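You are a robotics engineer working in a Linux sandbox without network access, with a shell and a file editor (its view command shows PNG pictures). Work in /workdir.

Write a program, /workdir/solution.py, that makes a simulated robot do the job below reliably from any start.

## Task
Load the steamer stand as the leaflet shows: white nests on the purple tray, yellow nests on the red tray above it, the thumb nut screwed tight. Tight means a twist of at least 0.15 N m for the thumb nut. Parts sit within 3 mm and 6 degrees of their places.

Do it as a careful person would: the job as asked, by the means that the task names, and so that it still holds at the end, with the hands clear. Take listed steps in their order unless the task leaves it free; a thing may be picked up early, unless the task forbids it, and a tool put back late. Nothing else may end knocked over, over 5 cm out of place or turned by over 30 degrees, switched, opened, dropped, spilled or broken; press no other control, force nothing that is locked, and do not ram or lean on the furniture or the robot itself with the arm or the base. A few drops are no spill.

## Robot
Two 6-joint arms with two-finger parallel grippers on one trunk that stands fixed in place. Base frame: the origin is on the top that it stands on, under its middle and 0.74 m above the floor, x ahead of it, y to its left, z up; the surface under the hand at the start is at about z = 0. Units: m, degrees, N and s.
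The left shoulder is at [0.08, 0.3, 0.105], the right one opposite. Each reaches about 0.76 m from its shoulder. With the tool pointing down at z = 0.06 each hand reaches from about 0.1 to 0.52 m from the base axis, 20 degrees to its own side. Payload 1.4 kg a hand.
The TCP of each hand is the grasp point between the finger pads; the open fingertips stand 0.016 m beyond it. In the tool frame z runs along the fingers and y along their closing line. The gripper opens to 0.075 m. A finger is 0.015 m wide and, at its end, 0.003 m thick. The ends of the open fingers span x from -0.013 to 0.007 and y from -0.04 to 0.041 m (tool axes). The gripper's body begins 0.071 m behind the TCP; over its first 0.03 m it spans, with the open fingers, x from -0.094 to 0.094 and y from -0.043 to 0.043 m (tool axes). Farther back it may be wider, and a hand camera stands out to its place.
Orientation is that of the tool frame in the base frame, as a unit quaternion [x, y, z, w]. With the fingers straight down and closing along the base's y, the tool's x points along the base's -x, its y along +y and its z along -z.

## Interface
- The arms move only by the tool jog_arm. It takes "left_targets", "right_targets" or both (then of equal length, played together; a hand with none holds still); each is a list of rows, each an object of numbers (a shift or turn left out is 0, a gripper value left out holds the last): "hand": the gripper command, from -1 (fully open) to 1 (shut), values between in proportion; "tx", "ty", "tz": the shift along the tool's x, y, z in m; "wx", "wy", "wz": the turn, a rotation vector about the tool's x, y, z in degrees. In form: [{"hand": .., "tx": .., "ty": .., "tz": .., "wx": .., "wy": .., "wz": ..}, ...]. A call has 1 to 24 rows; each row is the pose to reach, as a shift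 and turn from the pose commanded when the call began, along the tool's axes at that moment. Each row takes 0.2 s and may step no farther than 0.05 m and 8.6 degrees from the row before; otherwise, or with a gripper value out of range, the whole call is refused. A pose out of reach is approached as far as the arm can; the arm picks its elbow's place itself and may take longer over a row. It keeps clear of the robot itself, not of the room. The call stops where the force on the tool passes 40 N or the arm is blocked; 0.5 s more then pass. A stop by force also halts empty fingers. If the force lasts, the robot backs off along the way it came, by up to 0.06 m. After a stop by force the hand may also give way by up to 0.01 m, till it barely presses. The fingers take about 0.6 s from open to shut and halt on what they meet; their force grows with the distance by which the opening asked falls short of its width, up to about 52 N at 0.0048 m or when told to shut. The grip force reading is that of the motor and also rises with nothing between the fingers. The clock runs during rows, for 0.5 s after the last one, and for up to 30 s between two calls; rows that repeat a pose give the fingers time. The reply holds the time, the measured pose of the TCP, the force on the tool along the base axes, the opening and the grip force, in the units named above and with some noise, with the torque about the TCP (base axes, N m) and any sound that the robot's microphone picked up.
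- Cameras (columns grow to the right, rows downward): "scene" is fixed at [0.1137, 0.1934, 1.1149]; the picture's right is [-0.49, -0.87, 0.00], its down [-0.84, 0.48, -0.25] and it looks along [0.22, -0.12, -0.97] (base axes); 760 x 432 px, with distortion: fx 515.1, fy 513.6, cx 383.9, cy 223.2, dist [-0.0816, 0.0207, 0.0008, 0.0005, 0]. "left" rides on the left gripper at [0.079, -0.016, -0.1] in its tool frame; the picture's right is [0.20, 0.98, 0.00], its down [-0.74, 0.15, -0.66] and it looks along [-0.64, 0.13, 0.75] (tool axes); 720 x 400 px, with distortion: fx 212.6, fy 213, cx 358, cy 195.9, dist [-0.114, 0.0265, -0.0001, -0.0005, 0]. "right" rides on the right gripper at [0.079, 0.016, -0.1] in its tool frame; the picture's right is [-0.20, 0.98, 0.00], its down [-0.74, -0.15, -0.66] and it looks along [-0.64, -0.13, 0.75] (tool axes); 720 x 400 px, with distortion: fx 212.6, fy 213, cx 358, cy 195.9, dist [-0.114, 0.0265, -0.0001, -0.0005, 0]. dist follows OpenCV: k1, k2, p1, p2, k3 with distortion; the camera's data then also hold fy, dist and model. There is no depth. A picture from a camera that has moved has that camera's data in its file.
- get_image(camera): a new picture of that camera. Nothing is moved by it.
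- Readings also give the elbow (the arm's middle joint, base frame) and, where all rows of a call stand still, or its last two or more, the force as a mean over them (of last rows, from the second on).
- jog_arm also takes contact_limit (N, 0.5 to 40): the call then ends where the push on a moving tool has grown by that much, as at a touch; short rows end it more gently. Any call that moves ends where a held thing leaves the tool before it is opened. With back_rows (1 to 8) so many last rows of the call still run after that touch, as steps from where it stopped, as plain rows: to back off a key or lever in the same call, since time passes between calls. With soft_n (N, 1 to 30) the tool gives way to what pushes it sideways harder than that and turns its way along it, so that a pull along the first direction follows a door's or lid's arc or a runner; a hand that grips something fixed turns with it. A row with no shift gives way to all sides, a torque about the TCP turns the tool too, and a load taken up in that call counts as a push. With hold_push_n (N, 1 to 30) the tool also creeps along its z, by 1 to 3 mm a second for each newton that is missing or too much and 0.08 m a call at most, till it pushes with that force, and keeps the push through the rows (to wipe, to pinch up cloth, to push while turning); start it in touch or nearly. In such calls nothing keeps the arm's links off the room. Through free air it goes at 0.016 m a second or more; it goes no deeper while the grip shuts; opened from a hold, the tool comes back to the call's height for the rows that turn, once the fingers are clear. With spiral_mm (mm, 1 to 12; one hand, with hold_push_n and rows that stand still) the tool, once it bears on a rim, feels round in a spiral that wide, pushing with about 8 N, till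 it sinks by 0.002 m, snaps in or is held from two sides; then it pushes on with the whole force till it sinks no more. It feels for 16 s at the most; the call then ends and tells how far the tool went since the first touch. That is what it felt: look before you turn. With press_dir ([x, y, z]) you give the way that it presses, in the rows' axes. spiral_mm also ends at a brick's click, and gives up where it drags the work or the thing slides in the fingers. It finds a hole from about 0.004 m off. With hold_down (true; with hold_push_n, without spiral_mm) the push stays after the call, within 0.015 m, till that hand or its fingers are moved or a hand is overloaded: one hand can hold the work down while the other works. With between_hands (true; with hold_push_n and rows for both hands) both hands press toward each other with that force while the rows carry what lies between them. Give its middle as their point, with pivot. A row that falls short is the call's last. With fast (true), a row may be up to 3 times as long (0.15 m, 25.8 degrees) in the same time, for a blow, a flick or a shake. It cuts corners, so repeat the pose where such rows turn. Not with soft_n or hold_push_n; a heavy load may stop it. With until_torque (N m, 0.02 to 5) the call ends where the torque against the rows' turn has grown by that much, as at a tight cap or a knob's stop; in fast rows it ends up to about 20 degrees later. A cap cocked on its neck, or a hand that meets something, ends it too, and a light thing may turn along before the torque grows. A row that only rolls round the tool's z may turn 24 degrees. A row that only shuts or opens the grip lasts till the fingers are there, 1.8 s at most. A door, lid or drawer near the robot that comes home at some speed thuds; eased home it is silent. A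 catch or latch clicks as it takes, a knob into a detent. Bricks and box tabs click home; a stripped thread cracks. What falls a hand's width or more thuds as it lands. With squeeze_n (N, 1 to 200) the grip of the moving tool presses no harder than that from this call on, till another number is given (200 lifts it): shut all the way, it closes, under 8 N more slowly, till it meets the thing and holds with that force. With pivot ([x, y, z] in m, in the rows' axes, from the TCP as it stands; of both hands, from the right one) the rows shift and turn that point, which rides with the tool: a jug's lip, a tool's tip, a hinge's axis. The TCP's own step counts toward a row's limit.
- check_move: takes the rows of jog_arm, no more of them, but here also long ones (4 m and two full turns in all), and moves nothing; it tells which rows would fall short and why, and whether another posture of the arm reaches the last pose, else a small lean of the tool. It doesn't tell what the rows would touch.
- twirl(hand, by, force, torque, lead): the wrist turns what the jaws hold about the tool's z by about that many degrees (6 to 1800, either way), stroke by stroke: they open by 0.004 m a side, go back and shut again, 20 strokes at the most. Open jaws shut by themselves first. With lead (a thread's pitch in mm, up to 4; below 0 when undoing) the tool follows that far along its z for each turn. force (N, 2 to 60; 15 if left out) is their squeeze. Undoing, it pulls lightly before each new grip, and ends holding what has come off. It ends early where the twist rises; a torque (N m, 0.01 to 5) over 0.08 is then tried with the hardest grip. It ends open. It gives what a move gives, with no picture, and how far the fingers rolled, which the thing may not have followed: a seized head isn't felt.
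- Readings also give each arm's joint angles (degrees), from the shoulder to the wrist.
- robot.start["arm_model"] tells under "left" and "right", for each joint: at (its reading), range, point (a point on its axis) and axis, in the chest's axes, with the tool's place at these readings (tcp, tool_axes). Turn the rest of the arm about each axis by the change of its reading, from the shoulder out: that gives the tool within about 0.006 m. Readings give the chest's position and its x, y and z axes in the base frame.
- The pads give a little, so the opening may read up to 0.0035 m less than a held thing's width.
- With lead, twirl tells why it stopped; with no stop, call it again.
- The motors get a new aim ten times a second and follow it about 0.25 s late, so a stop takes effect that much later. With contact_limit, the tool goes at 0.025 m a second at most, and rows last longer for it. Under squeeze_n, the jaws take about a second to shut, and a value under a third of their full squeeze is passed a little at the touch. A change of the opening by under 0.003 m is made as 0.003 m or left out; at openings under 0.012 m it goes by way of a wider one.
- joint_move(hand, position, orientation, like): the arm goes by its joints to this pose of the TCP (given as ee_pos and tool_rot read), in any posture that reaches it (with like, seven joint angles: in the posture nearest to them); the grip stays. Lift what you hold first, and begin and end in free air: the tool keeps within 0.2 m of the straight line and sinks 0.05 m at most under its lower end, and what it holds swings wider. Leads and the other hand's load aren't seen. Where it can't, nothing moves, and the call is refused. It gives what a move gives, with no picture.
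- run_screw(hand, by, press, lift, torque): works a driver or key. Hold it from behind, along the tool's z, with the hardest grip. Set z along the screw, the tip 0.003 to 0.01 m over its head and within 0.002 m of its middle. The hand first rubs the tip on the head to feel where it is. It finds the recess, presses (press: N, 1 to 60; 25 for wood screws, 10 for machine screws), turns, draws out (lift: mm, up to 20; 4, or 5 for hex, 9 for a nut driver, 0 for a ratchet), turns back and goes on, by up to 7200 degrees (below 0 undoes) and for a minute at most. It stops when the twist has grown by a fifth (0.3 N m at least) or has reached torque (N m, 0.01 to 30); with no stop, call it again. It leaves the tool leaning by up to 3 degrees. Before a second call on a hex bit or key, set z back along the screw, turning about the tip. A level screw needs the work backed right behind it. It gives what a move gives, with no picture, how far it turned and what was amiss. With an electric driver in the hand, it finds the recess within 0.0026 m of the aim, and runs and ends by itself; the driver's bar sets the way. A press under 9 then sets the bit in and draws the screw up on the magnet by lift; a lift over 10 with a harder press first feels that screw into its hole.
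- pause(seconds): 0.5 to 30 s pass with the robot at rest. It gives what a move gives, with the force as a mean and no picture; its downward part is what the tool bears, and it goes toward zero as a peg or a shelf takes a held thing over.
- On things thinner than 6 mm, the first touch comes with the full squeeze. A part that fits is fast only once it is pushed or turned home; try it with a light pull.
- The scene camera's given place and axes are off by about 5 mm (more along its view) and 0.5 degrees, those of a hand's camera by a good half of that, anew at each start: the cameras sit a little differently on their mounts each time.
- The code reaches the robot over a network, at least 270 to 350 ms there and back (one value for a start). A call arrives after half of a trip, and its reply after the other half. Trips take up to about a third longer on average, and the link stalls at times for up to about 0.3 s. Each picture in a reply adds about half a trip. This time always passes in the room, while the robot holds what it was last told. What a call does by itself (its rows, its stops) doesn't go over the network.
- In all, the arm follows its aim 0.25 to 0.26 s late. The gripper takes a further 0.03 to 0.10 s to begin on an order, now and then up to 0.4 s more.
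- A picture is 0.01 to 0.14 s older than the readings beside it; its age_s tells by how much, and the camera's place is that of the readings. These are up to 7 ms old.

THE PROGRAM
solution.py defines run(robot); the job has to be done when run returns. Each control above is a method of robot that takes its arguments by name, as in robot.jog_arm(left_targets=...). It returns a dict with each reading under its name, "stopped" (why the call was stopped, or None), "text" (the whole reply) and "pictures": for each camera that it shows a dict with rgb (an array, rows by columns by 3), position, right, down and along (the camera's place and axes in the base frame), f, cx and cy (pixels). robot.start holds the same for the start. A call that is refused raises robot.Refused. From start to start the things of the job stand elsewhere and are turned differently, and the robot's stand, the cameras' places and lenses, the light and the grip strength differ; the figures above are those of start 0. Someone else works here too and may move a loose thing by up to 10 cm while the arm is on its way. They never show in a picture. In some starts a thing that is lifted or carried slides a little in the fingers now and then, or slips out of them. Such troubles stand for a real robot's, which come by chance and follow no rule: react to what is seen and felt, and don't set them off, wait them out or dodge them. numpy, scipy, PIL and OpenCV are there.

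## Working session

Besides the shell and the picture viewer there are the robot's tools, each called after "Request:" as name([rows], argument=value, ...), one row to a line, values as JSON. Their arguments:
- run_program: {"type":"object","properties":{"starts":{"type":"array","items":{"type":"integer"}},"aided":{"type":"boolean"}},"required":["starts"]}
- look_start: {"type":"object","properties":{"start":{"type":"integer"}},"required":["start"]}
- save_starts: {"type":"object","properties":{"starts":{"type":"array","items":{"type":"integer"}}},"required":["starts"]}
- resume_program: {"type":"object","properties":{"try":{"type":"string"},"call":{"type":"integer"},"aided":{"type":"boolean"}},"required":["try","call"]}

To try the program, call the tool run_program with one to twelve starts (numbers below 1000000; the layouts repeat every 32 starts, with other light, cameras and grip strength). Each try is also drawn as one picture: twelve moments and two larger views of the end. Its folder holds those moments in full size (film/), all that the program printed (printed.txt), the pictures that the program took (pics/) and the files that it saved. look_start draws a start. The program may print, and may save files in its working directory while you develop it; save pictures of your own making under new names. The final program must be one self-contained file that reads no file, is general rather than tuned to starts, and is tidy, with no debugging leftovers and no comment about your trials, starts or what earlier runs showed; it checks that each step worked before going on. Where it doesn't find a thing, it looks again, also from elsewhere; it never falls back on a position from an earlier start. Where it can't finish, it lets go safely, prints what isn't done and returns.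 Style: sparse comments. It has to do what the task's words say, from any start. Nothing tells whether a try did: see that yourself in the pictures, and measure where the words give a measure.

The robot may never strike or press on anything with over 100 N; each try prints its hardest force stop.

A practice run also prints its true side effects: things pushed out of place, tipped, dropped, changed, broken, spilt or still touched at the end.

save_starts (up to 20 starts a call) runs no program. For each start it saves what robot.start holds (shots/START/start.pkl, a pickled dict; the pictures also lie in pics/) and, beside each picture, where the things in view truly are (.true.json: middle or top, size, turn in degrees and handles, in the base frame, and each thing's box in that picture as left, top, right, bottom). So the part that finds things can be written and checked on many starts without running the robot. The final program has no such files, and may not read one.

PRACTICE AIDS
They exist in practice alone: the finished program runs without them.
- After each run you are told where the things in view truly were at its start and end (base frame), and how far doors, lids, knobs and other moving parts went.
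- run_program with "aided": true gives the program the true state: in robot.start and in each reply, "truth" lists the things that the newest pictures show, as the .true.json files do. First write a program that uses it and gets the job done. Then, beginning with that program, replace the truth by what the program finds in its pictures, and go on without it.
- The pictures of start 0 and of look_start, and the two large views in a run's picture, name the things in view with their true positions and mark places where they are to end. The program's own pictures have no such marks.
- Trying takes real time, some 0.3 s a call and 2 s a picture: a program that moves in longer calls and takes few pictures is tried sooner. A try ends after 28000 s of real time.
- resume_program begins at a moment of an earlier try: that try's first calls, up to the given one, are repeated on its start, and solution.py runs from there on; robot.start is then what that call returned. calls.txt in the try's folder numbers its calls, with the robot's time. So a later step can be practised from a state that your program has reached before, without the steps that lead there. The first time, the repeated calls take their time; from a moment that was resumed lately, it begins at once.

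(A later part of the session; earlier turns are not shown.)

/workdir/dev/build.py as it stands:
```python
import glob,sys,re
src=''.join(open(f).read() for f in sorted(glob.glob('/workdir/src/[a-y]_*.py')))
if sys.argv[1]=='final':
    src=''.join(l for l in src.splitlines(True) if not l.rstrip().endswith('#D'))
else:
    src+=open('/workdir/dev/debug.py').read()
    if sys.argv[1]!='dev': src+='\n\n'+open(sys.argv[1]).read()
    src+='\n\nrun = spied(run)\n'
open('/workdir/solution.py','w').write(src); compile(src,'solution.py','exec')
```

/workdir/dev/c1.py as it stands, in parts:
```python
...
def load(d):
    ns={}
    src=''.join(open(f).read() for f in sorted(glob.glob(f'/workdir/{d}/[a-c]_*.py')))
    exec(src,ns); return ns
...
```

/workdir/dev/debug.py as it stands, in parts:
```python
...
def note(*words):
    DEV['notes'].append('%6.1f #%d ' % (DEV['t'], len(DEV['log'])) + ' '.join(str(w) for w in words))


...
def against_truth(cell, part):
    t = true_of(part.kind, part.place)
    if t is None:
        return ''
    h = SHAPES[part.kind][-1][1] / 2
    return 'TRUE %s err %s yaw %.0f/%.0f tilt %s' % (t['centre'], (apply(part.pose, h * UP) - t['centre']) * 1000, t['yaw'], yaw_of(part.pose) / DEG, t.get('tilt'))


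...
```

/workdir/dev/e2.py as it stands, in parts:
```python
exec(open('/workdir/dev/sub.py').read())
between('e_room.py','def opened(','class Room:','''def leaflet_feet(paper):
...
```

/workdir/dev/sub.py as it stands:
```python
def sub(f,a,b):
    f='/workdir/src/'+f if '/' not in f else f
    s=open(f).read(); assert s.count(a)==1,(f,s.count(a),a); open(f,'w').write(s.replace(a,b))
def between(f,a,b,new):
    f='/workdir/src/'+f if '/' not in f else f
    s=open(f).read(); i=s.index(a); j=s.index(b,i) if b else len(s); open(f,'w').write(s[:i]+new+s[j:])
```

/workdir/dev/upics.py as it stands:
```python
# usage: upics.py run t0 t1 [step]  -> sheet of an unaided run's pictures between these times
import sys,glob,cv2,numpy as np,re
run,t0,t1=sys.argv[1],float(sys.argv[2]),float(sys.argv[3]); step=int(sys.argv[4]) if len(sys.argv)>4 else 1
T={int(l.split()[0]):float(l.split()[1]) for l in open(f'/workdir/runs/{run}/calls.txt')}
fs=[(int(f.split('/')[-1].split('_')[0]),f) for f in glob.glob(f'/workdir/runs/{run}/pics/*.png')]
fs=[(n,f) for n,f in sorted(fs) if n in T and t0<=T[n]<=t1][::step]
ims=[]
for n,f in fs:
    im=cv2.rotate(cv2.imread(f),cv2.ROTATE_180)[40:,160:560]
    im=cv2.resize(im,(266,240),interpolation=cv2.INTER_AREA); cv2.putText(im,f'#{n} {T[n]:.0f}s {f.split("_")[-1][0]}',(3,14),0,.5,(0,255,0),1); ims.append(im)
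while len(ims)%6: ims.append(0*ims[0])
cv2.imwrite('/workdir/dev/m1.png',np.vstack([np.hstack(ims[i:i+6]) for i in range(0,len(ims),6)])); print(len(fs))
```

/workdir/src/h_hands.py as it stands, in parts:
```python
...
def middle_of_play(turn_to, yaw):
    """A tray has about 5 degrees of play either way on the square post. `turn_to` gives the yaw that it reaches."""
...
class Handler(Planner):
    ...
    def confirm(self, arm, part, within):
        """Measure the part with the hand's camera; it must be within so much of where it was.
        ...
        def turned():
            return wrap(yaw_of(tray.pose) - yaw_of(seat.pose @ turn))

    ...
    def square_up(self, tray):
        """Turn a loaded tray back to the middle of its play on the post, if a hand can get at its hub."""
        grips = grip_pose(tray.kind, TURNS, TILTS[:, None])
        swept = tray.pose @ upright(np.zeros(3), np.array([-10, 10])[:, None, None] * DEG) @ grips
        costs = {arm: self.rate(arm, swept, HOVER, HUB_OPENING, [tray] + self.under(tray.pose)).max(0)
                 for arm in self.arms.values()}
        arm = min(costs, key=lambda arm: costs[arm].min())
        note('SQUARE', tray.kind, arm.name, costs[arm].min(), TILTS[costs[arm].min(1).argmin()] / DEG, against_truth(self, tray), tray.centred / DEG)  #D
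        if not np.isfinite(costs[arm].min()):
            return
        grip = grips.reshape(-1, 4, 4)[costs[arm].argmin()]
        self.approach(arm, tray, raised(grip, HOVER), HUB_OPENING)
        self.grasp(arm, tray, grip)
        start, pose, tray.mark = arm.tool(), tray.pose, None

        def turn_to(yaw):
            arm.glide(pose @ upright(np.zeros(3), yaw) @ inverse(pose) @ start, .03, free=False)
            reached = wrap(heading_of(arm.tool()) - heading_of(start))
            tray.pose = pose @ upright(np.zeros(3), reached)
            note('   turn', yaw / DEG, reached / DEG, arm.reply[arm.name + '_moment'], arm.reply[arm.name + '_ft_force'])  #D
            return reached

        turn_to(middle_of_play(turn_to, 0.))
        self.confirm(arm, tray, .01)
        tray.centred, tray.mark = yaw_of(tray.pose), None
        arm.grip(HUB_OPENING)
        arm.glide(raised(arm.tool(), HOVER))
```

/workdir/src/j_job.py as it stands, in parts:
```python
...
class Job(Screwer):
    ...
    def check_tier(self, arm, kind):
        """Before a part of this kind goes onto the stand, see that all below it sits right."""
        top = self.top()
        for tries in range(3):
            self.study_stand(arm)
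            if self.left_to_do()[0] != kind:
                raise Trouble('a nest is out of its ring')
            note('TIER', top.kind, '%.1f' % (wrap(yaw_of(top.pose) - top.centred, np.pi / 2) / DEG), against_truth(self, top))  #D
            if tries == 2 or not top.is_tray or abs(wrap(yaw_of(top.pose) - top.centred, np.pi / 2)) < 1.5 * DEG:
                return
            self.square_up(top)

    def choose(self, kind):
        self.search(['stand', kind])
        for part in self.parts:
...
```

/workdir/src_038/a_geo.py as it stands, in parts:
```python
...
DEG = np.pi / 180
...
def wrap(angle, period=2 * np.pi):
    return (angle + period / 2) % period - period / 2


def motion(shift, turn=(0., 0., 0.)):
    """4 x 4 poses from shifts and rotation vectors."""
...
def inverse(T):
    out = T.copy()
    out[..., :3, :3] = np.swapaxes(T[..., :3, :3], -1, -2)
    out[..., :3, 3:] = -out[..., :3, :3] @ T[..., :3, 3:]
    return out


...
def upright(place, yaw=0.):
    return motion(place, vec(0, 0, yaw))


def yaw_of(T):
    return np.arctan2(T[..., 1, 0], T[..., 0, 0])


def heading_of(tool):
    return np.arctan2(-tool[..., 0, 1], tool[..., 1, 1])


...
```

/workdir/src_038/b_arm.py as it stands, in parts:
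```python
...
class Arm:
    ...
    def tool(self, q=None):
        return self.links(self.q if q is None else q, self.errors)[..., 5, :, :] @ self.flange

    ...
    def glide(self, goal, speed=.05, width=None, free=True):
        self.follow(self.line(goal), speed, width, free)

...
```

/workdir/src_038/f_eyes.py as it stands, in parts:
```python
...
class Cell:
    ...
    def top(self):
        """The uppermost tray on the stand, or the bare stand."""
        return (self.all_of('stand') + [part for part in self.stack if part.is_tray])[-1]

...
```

```bash
cd /workdir && cat > /tmp/e3.py <<'EOF'
exec(open('dev/sub.py').read())
H='src/h_hands.py'
sub(H,'''        start, pose, tray.mark = arm.tool(), tray.pose, None

        def turn_to(yaw):
            arm.glide(pose @ upright(np.zeros(3), yaw) @ inverse(pose) @ start, .03, free=False)
            reached = wrap(heading_of(arm.tool()) - heading_of(start))
            tray.pose = pose @ upright(np.zeros(3), reached)
            note('   turn', yaw / DEG, reached / DEG, arm.reply[arm.name + '_moment'], arm.reply[arm.name + '_ft_force'])  #D
            return reached

        turn_to(middle_of_play(turn_to, 0.))
        self.confirm(arm, tray, .01)
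        tray.centred, tray.mark = yaw_of(tray.pose), None
''','''        start, axis = arm.tool(), tray.place

        def turn_to(yaw):
            arm.glide(upright(axis, yaw) @ motion(-axis) @ start, .03, free=False)
            note('   turn', yaw / DEG, wrap(heading_of(arm.tool()) - heading_of(start)) / DEG, arm.reply[arm.name + '_moment'], arm.reply[arm.name + '_ft_force'])  #D
            return wrap(heading_of(arm.tool()) - heading_of(start))

        tray.pose, tray.mark = upright(axis, tray.centred), None
        turn_to(middle_of_play(turn_to, 0.))
''')
sub('src/j_job.py','''                return
            self.square_up(top)
''','''                break
            self.square_up(top)
        top.centred = yaw_of(top.pose)
''')
EOF
python /tmp/e3.py; sed -n '/def check_tier/,/def carry/p' src/j_job.py; sed -n '/def square_up/,$p' src/h_hands.py
```

```text
    def check_tier(self, arm, kind):
        """Before a part of this kind goes onto the stand, see that all below it sits right."""
        top = self.top()
        for tries in range(3):
            self.study_stand(arm)
            if self.left_to_do()[0] != kind:
                raise Trouble('a nest is out of its ring')
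            note('TIER', top.kind, '%.1f' % (wrap(yaw_of(top.pose) - top.centred, np.pi / 2) / DEG), against_truth(self, top))  #D
            if tries == 2 or not top.is_tray or abs(wrap(yaw_of(top.pose) - top.centred, np.pi / 2)) < 1.5 * DEG:
                break
            self.square_up(top)
        top.centred = yaw_of(top.pose)

    def choose(self, kind):
        self.search(['stand', kind])
        for part in self.parts:
            if part.stray and part.kind in RESTS and part.place[2] < DISC_Z:
                self.examine(part)
        for _ in range(4):
            arm, part, grip, seat = self.next_move(kind)
            if seat.base and kind not in ('white', 'yellow'):
                self.check_tier(arm, kind)
                arm, part, grip, seat = self.plan(kind)
            try:
                part.home = part.place * [1, 1, 0]
                self.pick(arm, part, grip)
                return arm, seat
            except (Moved, OutOfReach):
                if arm.load is not None:
                    raise
                self.back_off(arm)
        raise Trouble(f'the {NAMES[kind]} keeps moving')

    def carry(self):
    def square_up(self, tray):
        """Turn a loaded tray back to the middle of its play on the post, if a hand can get at its hub."""
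        grips = grip_pose(tray.kind, TURNS, TILTS[:, None])
        swept = tray.pose @ upright(np.zeros(3), np.array([-10, 10])[:, None, None] * DEG) @ grips
        costs = {arm: self.rate(arm, swept, HOVER, HUB_OPENING, [tray] + self.under(tray.pose)).max(0)
                 for arm in self.arms.values()}
        arm = min(costs, key=lambda arm: costs[arm].min())
        note('SQUARE', tray.kind, arm.name, costs[arm].min(), TILTS[costs[arm].min(1).argmin()] / DEG, against_truth(self, tray), tray.centred / DEG)  #D
        if not np.isfinite(costs[arm].min()):
            return
        grip = grips.reshape(-1, 4, 4)[costs[arm].argmin()]
        self.approach(arm, tray, raised(grip, HOVER), HUB_OPENING)
        self.grasp(arm, tray, grip)
        start, axis = arm.tool(), tray.place

        def turn_to(yaw):
            arm.glide(upright(axis, yaw) @ motion(-axis) @ start, .03, free=False)
            note('   turn', yaw / DEG, wrap(heading_of(arm.tool()) - heading_of(start)) / DEG, arm.reply[arm.name + '_moment'], arm.reply[arm.name + '_ft_force'])  #D
            return wrap(heading_of(arm.tool()) - heading_of(start))

        tray.pose, tray.mark = upright(axis, tray.centred), None
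        turn_to(middle_of_play(turn_to, 0.))
        arm.grip(HUB_OPENING)
        arm.glide(raised(arm.tool(), HOVER))
```

```bash
cd /workdir && cat > /tmp/e4.py <<'EOF'
exec(open('dev/sub.py').read())
between('src/j_job.py','''            note('TIER',''','''    def choose(self, kind):''','''            note('TIER', top.kind, '%.1f' % (wrap(yaw_of(top.pose) - top.centred, np.pi / 2) / DEG), against_truth(self, top))  #D
            if tries == 2:
                # Squared up twice and still not as it was: the whole stand has been turned.
                top.centred = yaw_of(top.pose)
            if not top.is_tray or abs(wrap(yaw_of(top.pose) - top.centred, np.pi / 2)) < 1.5 * DEG:
                return
            self.square_up(top)

''')
EOF
cat dev/sub.py; python /tmp/e4.py; sed -n '/def check_tier/,/def carry/p' src/j_job.py | head -24
cat > dev/c14.py <<'EOF'
import pickle,glob,numpy as np
for d in sorted(glob.glob('/workdir/runs/0[1-9]*_*')):
    try: N=open(d+'/notes.txt').read()
    except Exception: continue
    if 'left the tool' not in N: continue
    st,L=pickle.load(open(d+'/log.pkl','rb'))
    for i,(n,k,r) in enumerate(L):
        if 'left the tool' in str(r.get('stopped')):
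            h='left' if 'left_targets' in k else 'right'
            j=max(j for j in range(i) if 'squeeze_n' in L[j][1])
            print(d[-13:],i+1,r['stopped'][:22],'rows',len(k[h+'_targets']),'calls since grip',i-j,'t since %.1f'%(r['t']-L[j][2]['t']),'moved',np.round(np.subtract(r[h+'_ee_pos'],L[j][2][h+'_ee_pos']),3),'w',L[j][2][h+'_width'])
EOF
python dev/c14.py
```

```text
def sub(f,a,b):
    f='/workdir/src/'+f if '/' not in f else f
    s=open(f).read(); assert s.count(a)==1,(f,s.count(a),a); open(f,'w').write(s.replace(a,b))
def between(f,a,b,new):
    f='/workdir/src/'+f if '/' not in f else f
    s=open(f).read(); i=s.index(a); j=s.index(b,i) if b else len(s); open(f,'w').write(s[:i]+new+s[j:])
    def check_tier(self, arm, kind):
        """Before a part of this kind goes onto the stand, see that all below it sits right."""
        top = self.top()
        for tries in range(3):
            self.study_stand(arm)
            if self.left_to_do()[0] != kind:
                raise Trouble('a nest is out of its ring')
            note('TIER', top.kind, '%.1f' % (wrap(yaw_of(top.pose) - top.centred, np.pi / 2) / DEG), against_truth(self, top))  #D
            if tries == 2:
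                # Squared up twice and still not as it was: the whole stand has been turned.
                top.centred = yaw_of(top.pose)
            if not top.is_tray or abs(wrap(yaw_of(top.pose) - top.centred, np.pi / 2)) < 1.5 * DEG:
                return
            self.square_up(top)

    def choose(self, kind):
        self.search(['stand', kind])
        for part in self.parts:
            if part.stray and part.kind in RESTS and part.place[2] < DISC_Z:
                self.examine(part)
        for _ in range(4):
            arm, part, grip, seat = self.next_move(kind)
            if seat.base and kind not in ('white', 'yellow'):
                self.check_tier(arm, kind)
s/011_start20 75 stopped in row 7 (left rows 7 calls since grip 2 t since 2.7 moved [ 0.003 -0.002  0.038] w 0.0262
ns/020_start6 256 stopped in row 6 (righ rows 6 calls since grip 1 t since 2.2 moved [0.001 0.    0.035] w 0.0552
/026_start150 435 stopped in row 7 (left rows 7 calls since grip 1 t since 2.5 moved [0.002 0.    0.037] w 0.0334
/027_start192 348 stopped in row 6 (righ rows 6 calls since grip 2 t since 2.6 moved [-0.001 -0.     0.034] w 0.0551
/029_start246 172 stopped in row 5 (left rows 7 calls since grip 1 t since 2.3 moved [ 0.001 -0.001  0.035] w 0.0262
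/029_start246 343 stopped in row 6 (left rows 6 calls since grip 2 t since 2.6 moved [-0.    -0.001  0.035] w 0.055
/030_start226 375 stopped in row 7 (righ rows 16 calls since grip 4 t since 6.8 moved [-0.143  0.084  0.105] w 0.055
/030_start226 438 stopped in row 11 (rig rows 15 calls since grip 4 t since 8.3 moved [-0.063  0.039  0.073] w 0.0553
/030_start258 396 stopped in row 7 (righ rows 16 calls since grip 3 t since 6.5 moved [0.029 0.06  0.081] w 0.0262
/030_start263 355 stopped in row 5 (left rows 11 calls since grip 4 t since 6.1 moved [-0.034  0.007  0.128] w 0.0552
/030_start263 414 stopped in row 7 (left rows 17 calls since grip 4 t since 7.8 moved [-0.007  0.006  0.098] w 0.0552
/030_start275 406 stopped in row 6 (righ rows 6 calls since grip 2 t since 3.1 moved [-0.001 -0.     0.03 ] w 0.0553
/030_start277 305 stopped in row 5 (righ rows 7 calls since grip 1 t since 2.1 moved [ 0.001 -0.     0.034] w 0.0259
/031_start317 317 stopped in row 6 (righ rows 16 calls since grip 3 t since 7.0 moved [-0.015  0.083  0.14 ] w 0.026
/031_start317 382 stopped in row 7 (left rows 7 calls since grip 1 t since 3.4 moved [ 0.002 -0.     0.039] w 0.0262
/031_start317 443 stopped in row 5 (righ rows 7 calls since grip 1 t since 2.0 moved [0.003 0.    0.039] w 0.026
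/031_start317 630 stopped in row 11 (rig rows 17 calls since grip 4 t since 7.1 moved [-0.021  0.011  0.129] w 0.055
/036_start424 263 stopped in row 8 (left rows 12 calls since grip 4 t since 6.6 moved [-0.042 -0.19   0.089] w 0.055
```

```bash
cd /workdir && for d in runs/03[169]_*; do echo -n "${d: -12} "; grep "stroke" $d/notes.txt | sed 's/.*width \([0-9.]*\) turned \([-0-9]*\) \([A-Za-z]*\) \[[^,]*, [^,]*, \([^]]*\)\].*/\2\3(\4)/' | sed 's/False/f/;s/True/T/' | tail -5 | tr '\n' ' '; echo; done
```

```text
031_start288 -160f(0.04) -160f(0.03) -160f(0.06) -97T(-0.17) -2T(-0.06) 
031_start290 -110f(0.01) -110f(0.02) -110f(-0.02) -88T(-0.24) -3T(0.0) 
031_start291 -150f(-0.02) -150f(0.05) -150f(0.0) -74T(0.01) -6T(0.0) 
031_start293 -150f(-0.02) -150f(0.01) -150f(0.1) -85T(-0.24) -4T(0.06) 
031_start299 -160f(0.02) -160f(0.0) -160f(0.07) -102T(-0.21) -1T(-0.01) 
031_start302 -161f(0.0) -161f(0.01) -161f(-0.03) -96T(-0.13) -6T(0.01) 
031_start307 -150f(0.02) -151f(0.03) -150f(0.03) -75T(-0.04) -10T(-0.1) 
031_start309 -125f(0.02) -125f(0.0) -125f(0.05) -46T(-0.25) -3T(-0.03) 
031_start313 -160f(0.02) -160f(0.01) -160f(0.06) -101T(-0.2) -9T(-0.11) 
031_start315 -140f(0.07) -140f(-0.01) -140f(-0.02) -87T(-0.31) -1T(-0.04) 
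031_start317 -135f(0.01) -135f(-0.03) -135f(0.04) -23T(-0.24) -5T(-0.02) 
031_start341 -125f(0.08) -125f(0.03) -125f(0.04) -48T(-0.23) -7T(-0.05) 
036_start417 -140f(0.0) -140f(0.04) -140f(0.02) -85T(-0.17) -1T(0.0) 
036_start422 -140f(-0.04) -140f(-0.01) -140f(-0.01) -71T(-0.06) -8T(0.0) 
036_start424 -160f(0.0) -160f(-0.01) -160f(0.02) -102T(-0.16) -3T(0.03) 
036_start425 -150f(0.07) -150f(0.03) -150f(0.04) -74T(0.01) -8T(-0.09) 
036_start428 -155f(-0.03) -155f(0.03) -155f(-0.02) -12T(-0.27) -1T(-0.13) 
036_start431 -140f(-0.03) -140f(-0.02) -140f(-0.03) -71T(0.01) -6T(0.04) 
036_start433 -160f(0.04) -160f(0.05) -160f(0.03) -104T(-0.23) -3T(0.05) 
036_start434 
036_start436 -140f(0.01) -140f(0.04) -140f(0.05) -85T(-0.4) -2T(0.0) 
036_start439 -150f(0.04) -149f(0.05) -150f(-0.01) -87T(-0.33) -1T(-0.02) 
036_start444 -160f(0.02) -160f(-0.05) -160f(0.02) -102T(-0.19) -2T(0.0) 
036_start446 -140f(0.01) -140f(0.0) -140f(0.0) -84T(-0.19) -1T(0.04) 
039_start309 -125f(0.04) -125f(0.01) -125f(0.06) -51T(-0.24) -9T(0.01) 
039_start448 -160f(0.07) -160f(0.03) -160f(-0.05) -102T(-0.26) -2T(0.04) 
039_start450 -110f(-0.02) -110f(0.0) -110f(0.0) -85T(-0.19) -9T(0.01) 
039_start466 -155f(-0.02) -155f(-0.01) -155f(-0.01) -18T(-0.31) -1T(-0.02) 
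```

```bash
cd /workdir; grep -n joint_move runs/038_start466/calls.txt | tr '\n' ';'; grep pause runs/038_start466/calls.txt
```

```text
1:1 0.9 s joint_move;4:4 9.8 s joint_move;436:436 944.5 s joint_move;559:559 1176.0 s joint_move;727:727 1506.6 s joint_move;1009:1009 2174.0 s joint_move;1015:1015 2184.6 s joint_move;434 942.2 s pause
557 1173.8 s pause
726 1505.5 s pause
```

View /workdir/runs/038_start466/film.png

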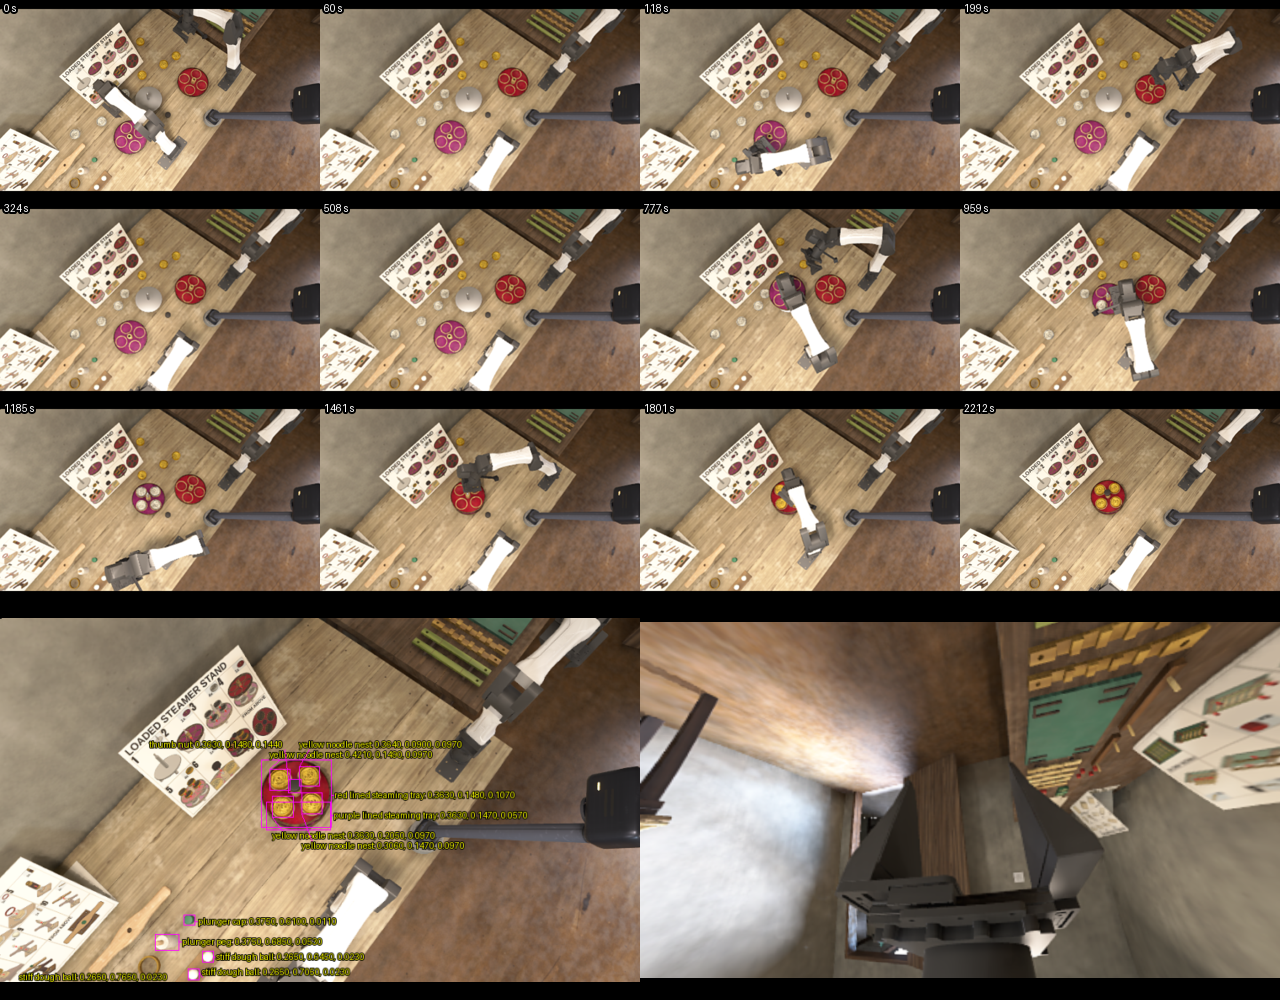

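```bash
cd /workdir && sed -n 700,732p runs/038_start466/calls.txt | tr '\n' ';'; python dev/upics.py 038_start466 1440 1540; for n in 722 724; do cat runs/038_start466/pics/${n}_*.json; done 2>/dev/null
```

```text
700 1458.6 s jog_arm;701 1461.0 s jog_arm;702 1463.0 s jog_arm;703 1463.3 s get_image;704 1465.2 s jog_arm;705 1466.9 s jog_arm;706 1468.5 s jog_arm;707 1470.1 s jog_arm;708 1471.8 s jog_arm;709 1473.5 s jog_arm;710 1475.9 s jog_arm;711 1478.3 s jog_arm;712 1480.7 s jog_arm;713 1483.5 s jog_arm;714 1483.8 s get_image;715 1485.7 s jog_arm;716 1487.3 s jog_arm;717 1489.0 s jog_arm;718 1490.6 s jog_arm;719 1492.3 s jog_arm;720 1493.9 s jog_arm;721 1496.3 s jog_arm;722 1497.6 s jog_arm;723 1500.8 s jog_arm;724 1501.1 s get_image;725 1503.7 s jog_arm;726 1505.5 s pause;727 1506.6 s joint_move;728 1511.7 s jog_arm;729 1516.3 s jog_arm;730 1520.2 s jog_arm;731 1524.0 s jog_arm;732 1525.0 s jog_arm;15
{"position": [0.2828, -0.0001, 0.1783], "right": [-0.6157, 0.7779, 0.1251], "down": [0.4189, 0.1887, 0.8882], "along": [0.6673, 0.5993, -0.4421], "f": 212.6, "cx": 358.0, "cy": 195.9, "fy": 213.0, "dist": [-0.114, 0.0265, -0.0001, -0.0005, 0], "model": "radial", "age_s": 0.076}
```

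View /workdir/dev/m1.png

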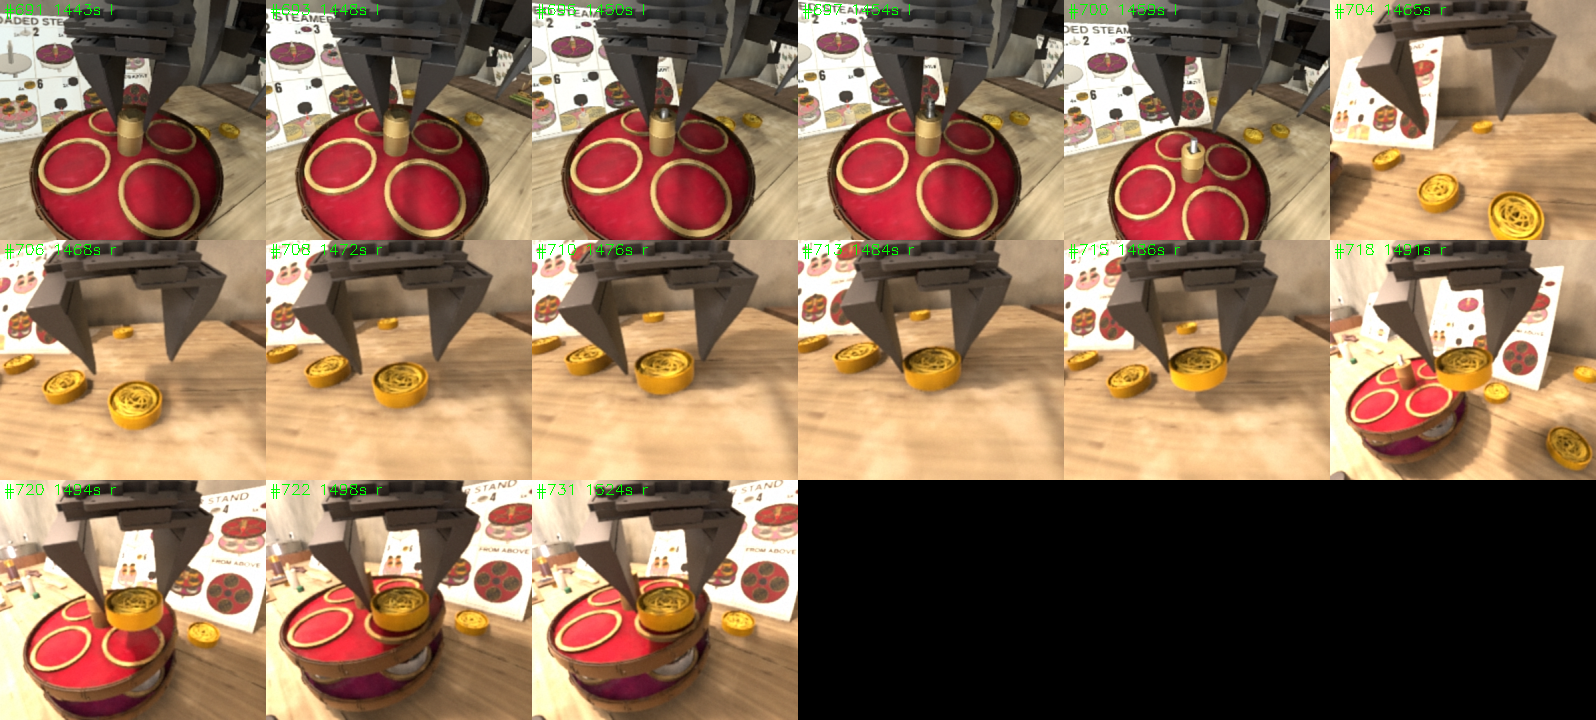

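```bash
cd /workdir && python dev/build.py final && grep -n "#D\|note(\|DEV\|checkpoint\|traceback\|truth" solution.py; awk 'length>120' solution.py | wc -l; wc -l solution.py; python -c "import ast;ast.parse(open('solution.py').read())" && echo ok; grep -n "open(\|pickle\|import " solution.py
```

```text
0
2296 solution.py
ok
6:import itertools
8:import cv2
9:import numpy as np
10:from scipy.optimize import linear_sum_assignment
11:from scipy.spatial.transform import Rotation
```

```bash
cd /workdir && cat src/j_job.py
```

```text
# ---------------------------------------------------------------- the job

ORDER = ('purple', 'white', 'red', 'yellow', 'nut')


class Job(Screwer):
    """The steps in the leaflet's order, each tried again when it goes wrong."""

    def __init__(self, robot):
        super().__init__(robot)
        self.ready = self.tight = self.checked = False
        self.calibrations = 0

    def left_to_do(self):
        return [kind for kind in ORDER if sum(part.kind == kind for part in self.stack) < WANTED[kind]]

    def still_holds(self, arm):
        part = arm.load
        if part is not None and arm.width < GRIPS[part.kind][1] - .005:
            print(f'the {NAMES[part.kind]} has slipped out of the hand')
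            self.lose(part)
            arm.load = None
        return arm.load is not None

    def back_off(self, arm):
        """After a trouble, draw the hand up from whatever it is near."""
        if arm.adrift:
            arm.call('pause', seconds=1.)
            arm.aim = arm.q.copy()
        self.update()
        holds, here = self.still_holds(arm), arm.tool()
        rise = .04 * (here[2, 3] < .19 and self.room.clearance(arm, arm.q[None])[0] < .02)
        if holds and arm.load.is_tray and norm((here[:3, 3] - self.top().place)[:2]) < .03:
            rise = STUD_Z + .012 - arm.load.place[2]
        if not holds and arm.width < WIDE_OPEN - .02:
            arm.grip(arm.width + .012)
        if arm.own_gap(arm.q, arm.hand()) < .02:
            out = polar(heading_of(here))
            out *= np.sign(out @ (here[:3, 3] - arm.base))
            arm.send(arm.line(motion(.025 * out + .02 * UP) @ here, 6)[1:] + arm.aim - arm.q)
        if arm.adrift:
            arm.find_aim()
        if rise > .003:
            try:
                arm.glide(raised(arm.tool(), rise), .04, free=False)
            except OutOfReach:
                arm.glide_shoulder(arm.lowered(arm.q, np.zeros(3), here[2, 3] + rise)[1])

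    def recover(self):
        """Get both hands empty and clear, and see how things stand."""
        for arm in self.arms.values():
            self.back_off(arm)
        for arm in self.arms.values():
            self.put_aside(arm)
        self.take_stock()

    def put_aside(self, arm):
        part = arm.load
        if part is None:
            return
        self.find_hold(arm, self.look(arm))
        seats, grips = self.table_seats(part, part.home), upright(np.zeros(3), TURNS) @ inverse(part.held)
        if part.kind in RIMS:
            seats += [Seat(None, seat.pose @ resting(part.kind, part.pose)) for seat in seats]
        for seat in seats:
            if np.isfinite(self.place_costs(arm, part.kind, seat, grips).min()):
                return self.set_down(arm, seat)
        raise Trouble(f'there is no place to put the {NAMES[part.kind]} down')

    def get_ready(self):
        """Find the parts and calibrate both arms on the trays, which must stay put meanwhile."""
        self.survey.clear()
        self.parts.clear()
        self.search(LARGE)
        for arm in self.arms.values():
            self.calibrate(arm)
        self.take_stock()
        note('misses', len(self.survey.marks), (self.survey.misses() * 1000).round(1))  #D
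        self.calibrations += 1
        faults = len(self.survey.marks) - len(LARGE) + (self.survey.misses() > .005).sum()
        if faults > self.calibrations // 3:
            raise Moved('something has moved while the arms were calibrated')
        self.ready = True

    def next_move(self, kind):
        for part in self.parts:
            if part.lean:
                print(f'the {NAMES[part.kind]} has tipped over; turning it upright')
                return self.righting(part)
        return kind in ('purple', 'red') and self.make_room() or self.plan(kind)

    def check_tier(self, arm, kind):
        """Before a part of this kind goes onto the stand, see that all below it sits right."""
        top = self.top()
        for tries in range(3):
            self.study_stand(arm)
            if self.left_to_do()[0] != kind:
                raise Trouble('a nest is out of its ring')
            note('TIER', top.kind, '%.1f' % (wrap(yaw_of(top.pose) - top.centred, np.pi / 2) / DEG), against_truth(self, top))  #D
            if tries == 2:
                # Squared up twice and still not as it was: the whole stand has been turned.
                top.centred = yaw_of(top.pose)
            if not top.is_tray or abs(wrap(yaw_of(top.pose) - top.centred, np.pi / 2)) < 1.5 * DEG:
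                return
            self.square_up(top)

    def choose(self, kind):
        self.search(['stand', kind])
        for part in self.parts:
            if part.stray and part.kind in RESTS and part.place[2] < DISC_Z:
                self.examine(part)
        for _ in range(4):
            arm, part, grip, seat = self.next_move(kind)
            if seat.base and kind not in ('white', 'yellow'):
                self.check_tier(arm, kind)
                arm, part, grip, seat = self.plan(kind)
            try:
                part.home = part.place * [1, 1, 0]
                self.pick(arm, part, grip)
                return arm, seat
            except (Moved, OutOfReach):
                if arm.load is not None:
                    raise
                self.back_off(arm)
        raise Trouble(f'the {NAMES[kind]} keeps moving')

    def carry(self):
        """Bring the next part to its seat, or to where the other hand can take it."""
        arm, seat = self.choose(self.left_to_do()[0])
        if seat.base is None:
            self.set_down(arm, seat)
        elif arm.load.is_tray:
            self.seat_tray(arm, seat)
        else:
            put = self.seat_nut if arm.load.kind == 'nut' else self.seat_nest
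            try:
                put(arm, seat)
            except Moved:
                self.back_off(arm)
                if arm.load is not None:
                    put(arm, seat)

    def check(self):
        """Look over the finished stand once more, and take the hands away."""
        self.study_stand(min(self.arms.values(), key=lambda arm: norm(arm.tool()[:3, 3] - self.top().place)))
        for arm in self.arms.values():
            self.park(arm)
        self.checked = not self.left_to_do()

    def work(self):
        troubles = 0
        for _ in range(70):
            try:
                if troubles:
                    self.recover()
                elif not self.ready:
                    self.rise()
                if not self.ready:
                    self.get_ready()
                elif self.left_to_do():
                    self.carry()
                elif not self.tight:
                    self.tighten()
                else:
                    self.check()
                troubles = 0
                self.mishaps.clear()
                checkpoint(self, '%02d' % (len(self.stack) + self.tight))  #D
            except FAULTS as trouble:
                print(trouble)
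                note('TROUBLE', trouble, traceback.format_exc().splitlines()[-7:-2:2])  #D
                troubles += 1
                self.mishaps += [(arm, arm.q) for arm in self.arms.values()] * (not isinstance(trouble, Moved))
            if self.checked or troubles == 8:
                return

    def give_up(self):
        """Put down what is held and take the hands away, as far as that can be done."""
        for arm in self.arms.values():
            for step in (self.back_off, self.put_aside, self.park):
                try:
                    step(arm)
                except FAULTS as trouble:
                    print(trouble)
        undone = [f'the {NAMES[kind]} is not in place' for kind in self.left_to_do()]
        undone += ['the thumb nut is not tight'] * (not self.tight)
        print('Not done: ' + ('; '.join(undone) or 'the last look at the stand'))


def run(robot):
    job = Job(robot)
    try:
        job.work()
    finally:
        if job.checked:
            print('The stand is loaded and the thumb nut is tight.')
        else:
            job.give_up()
```

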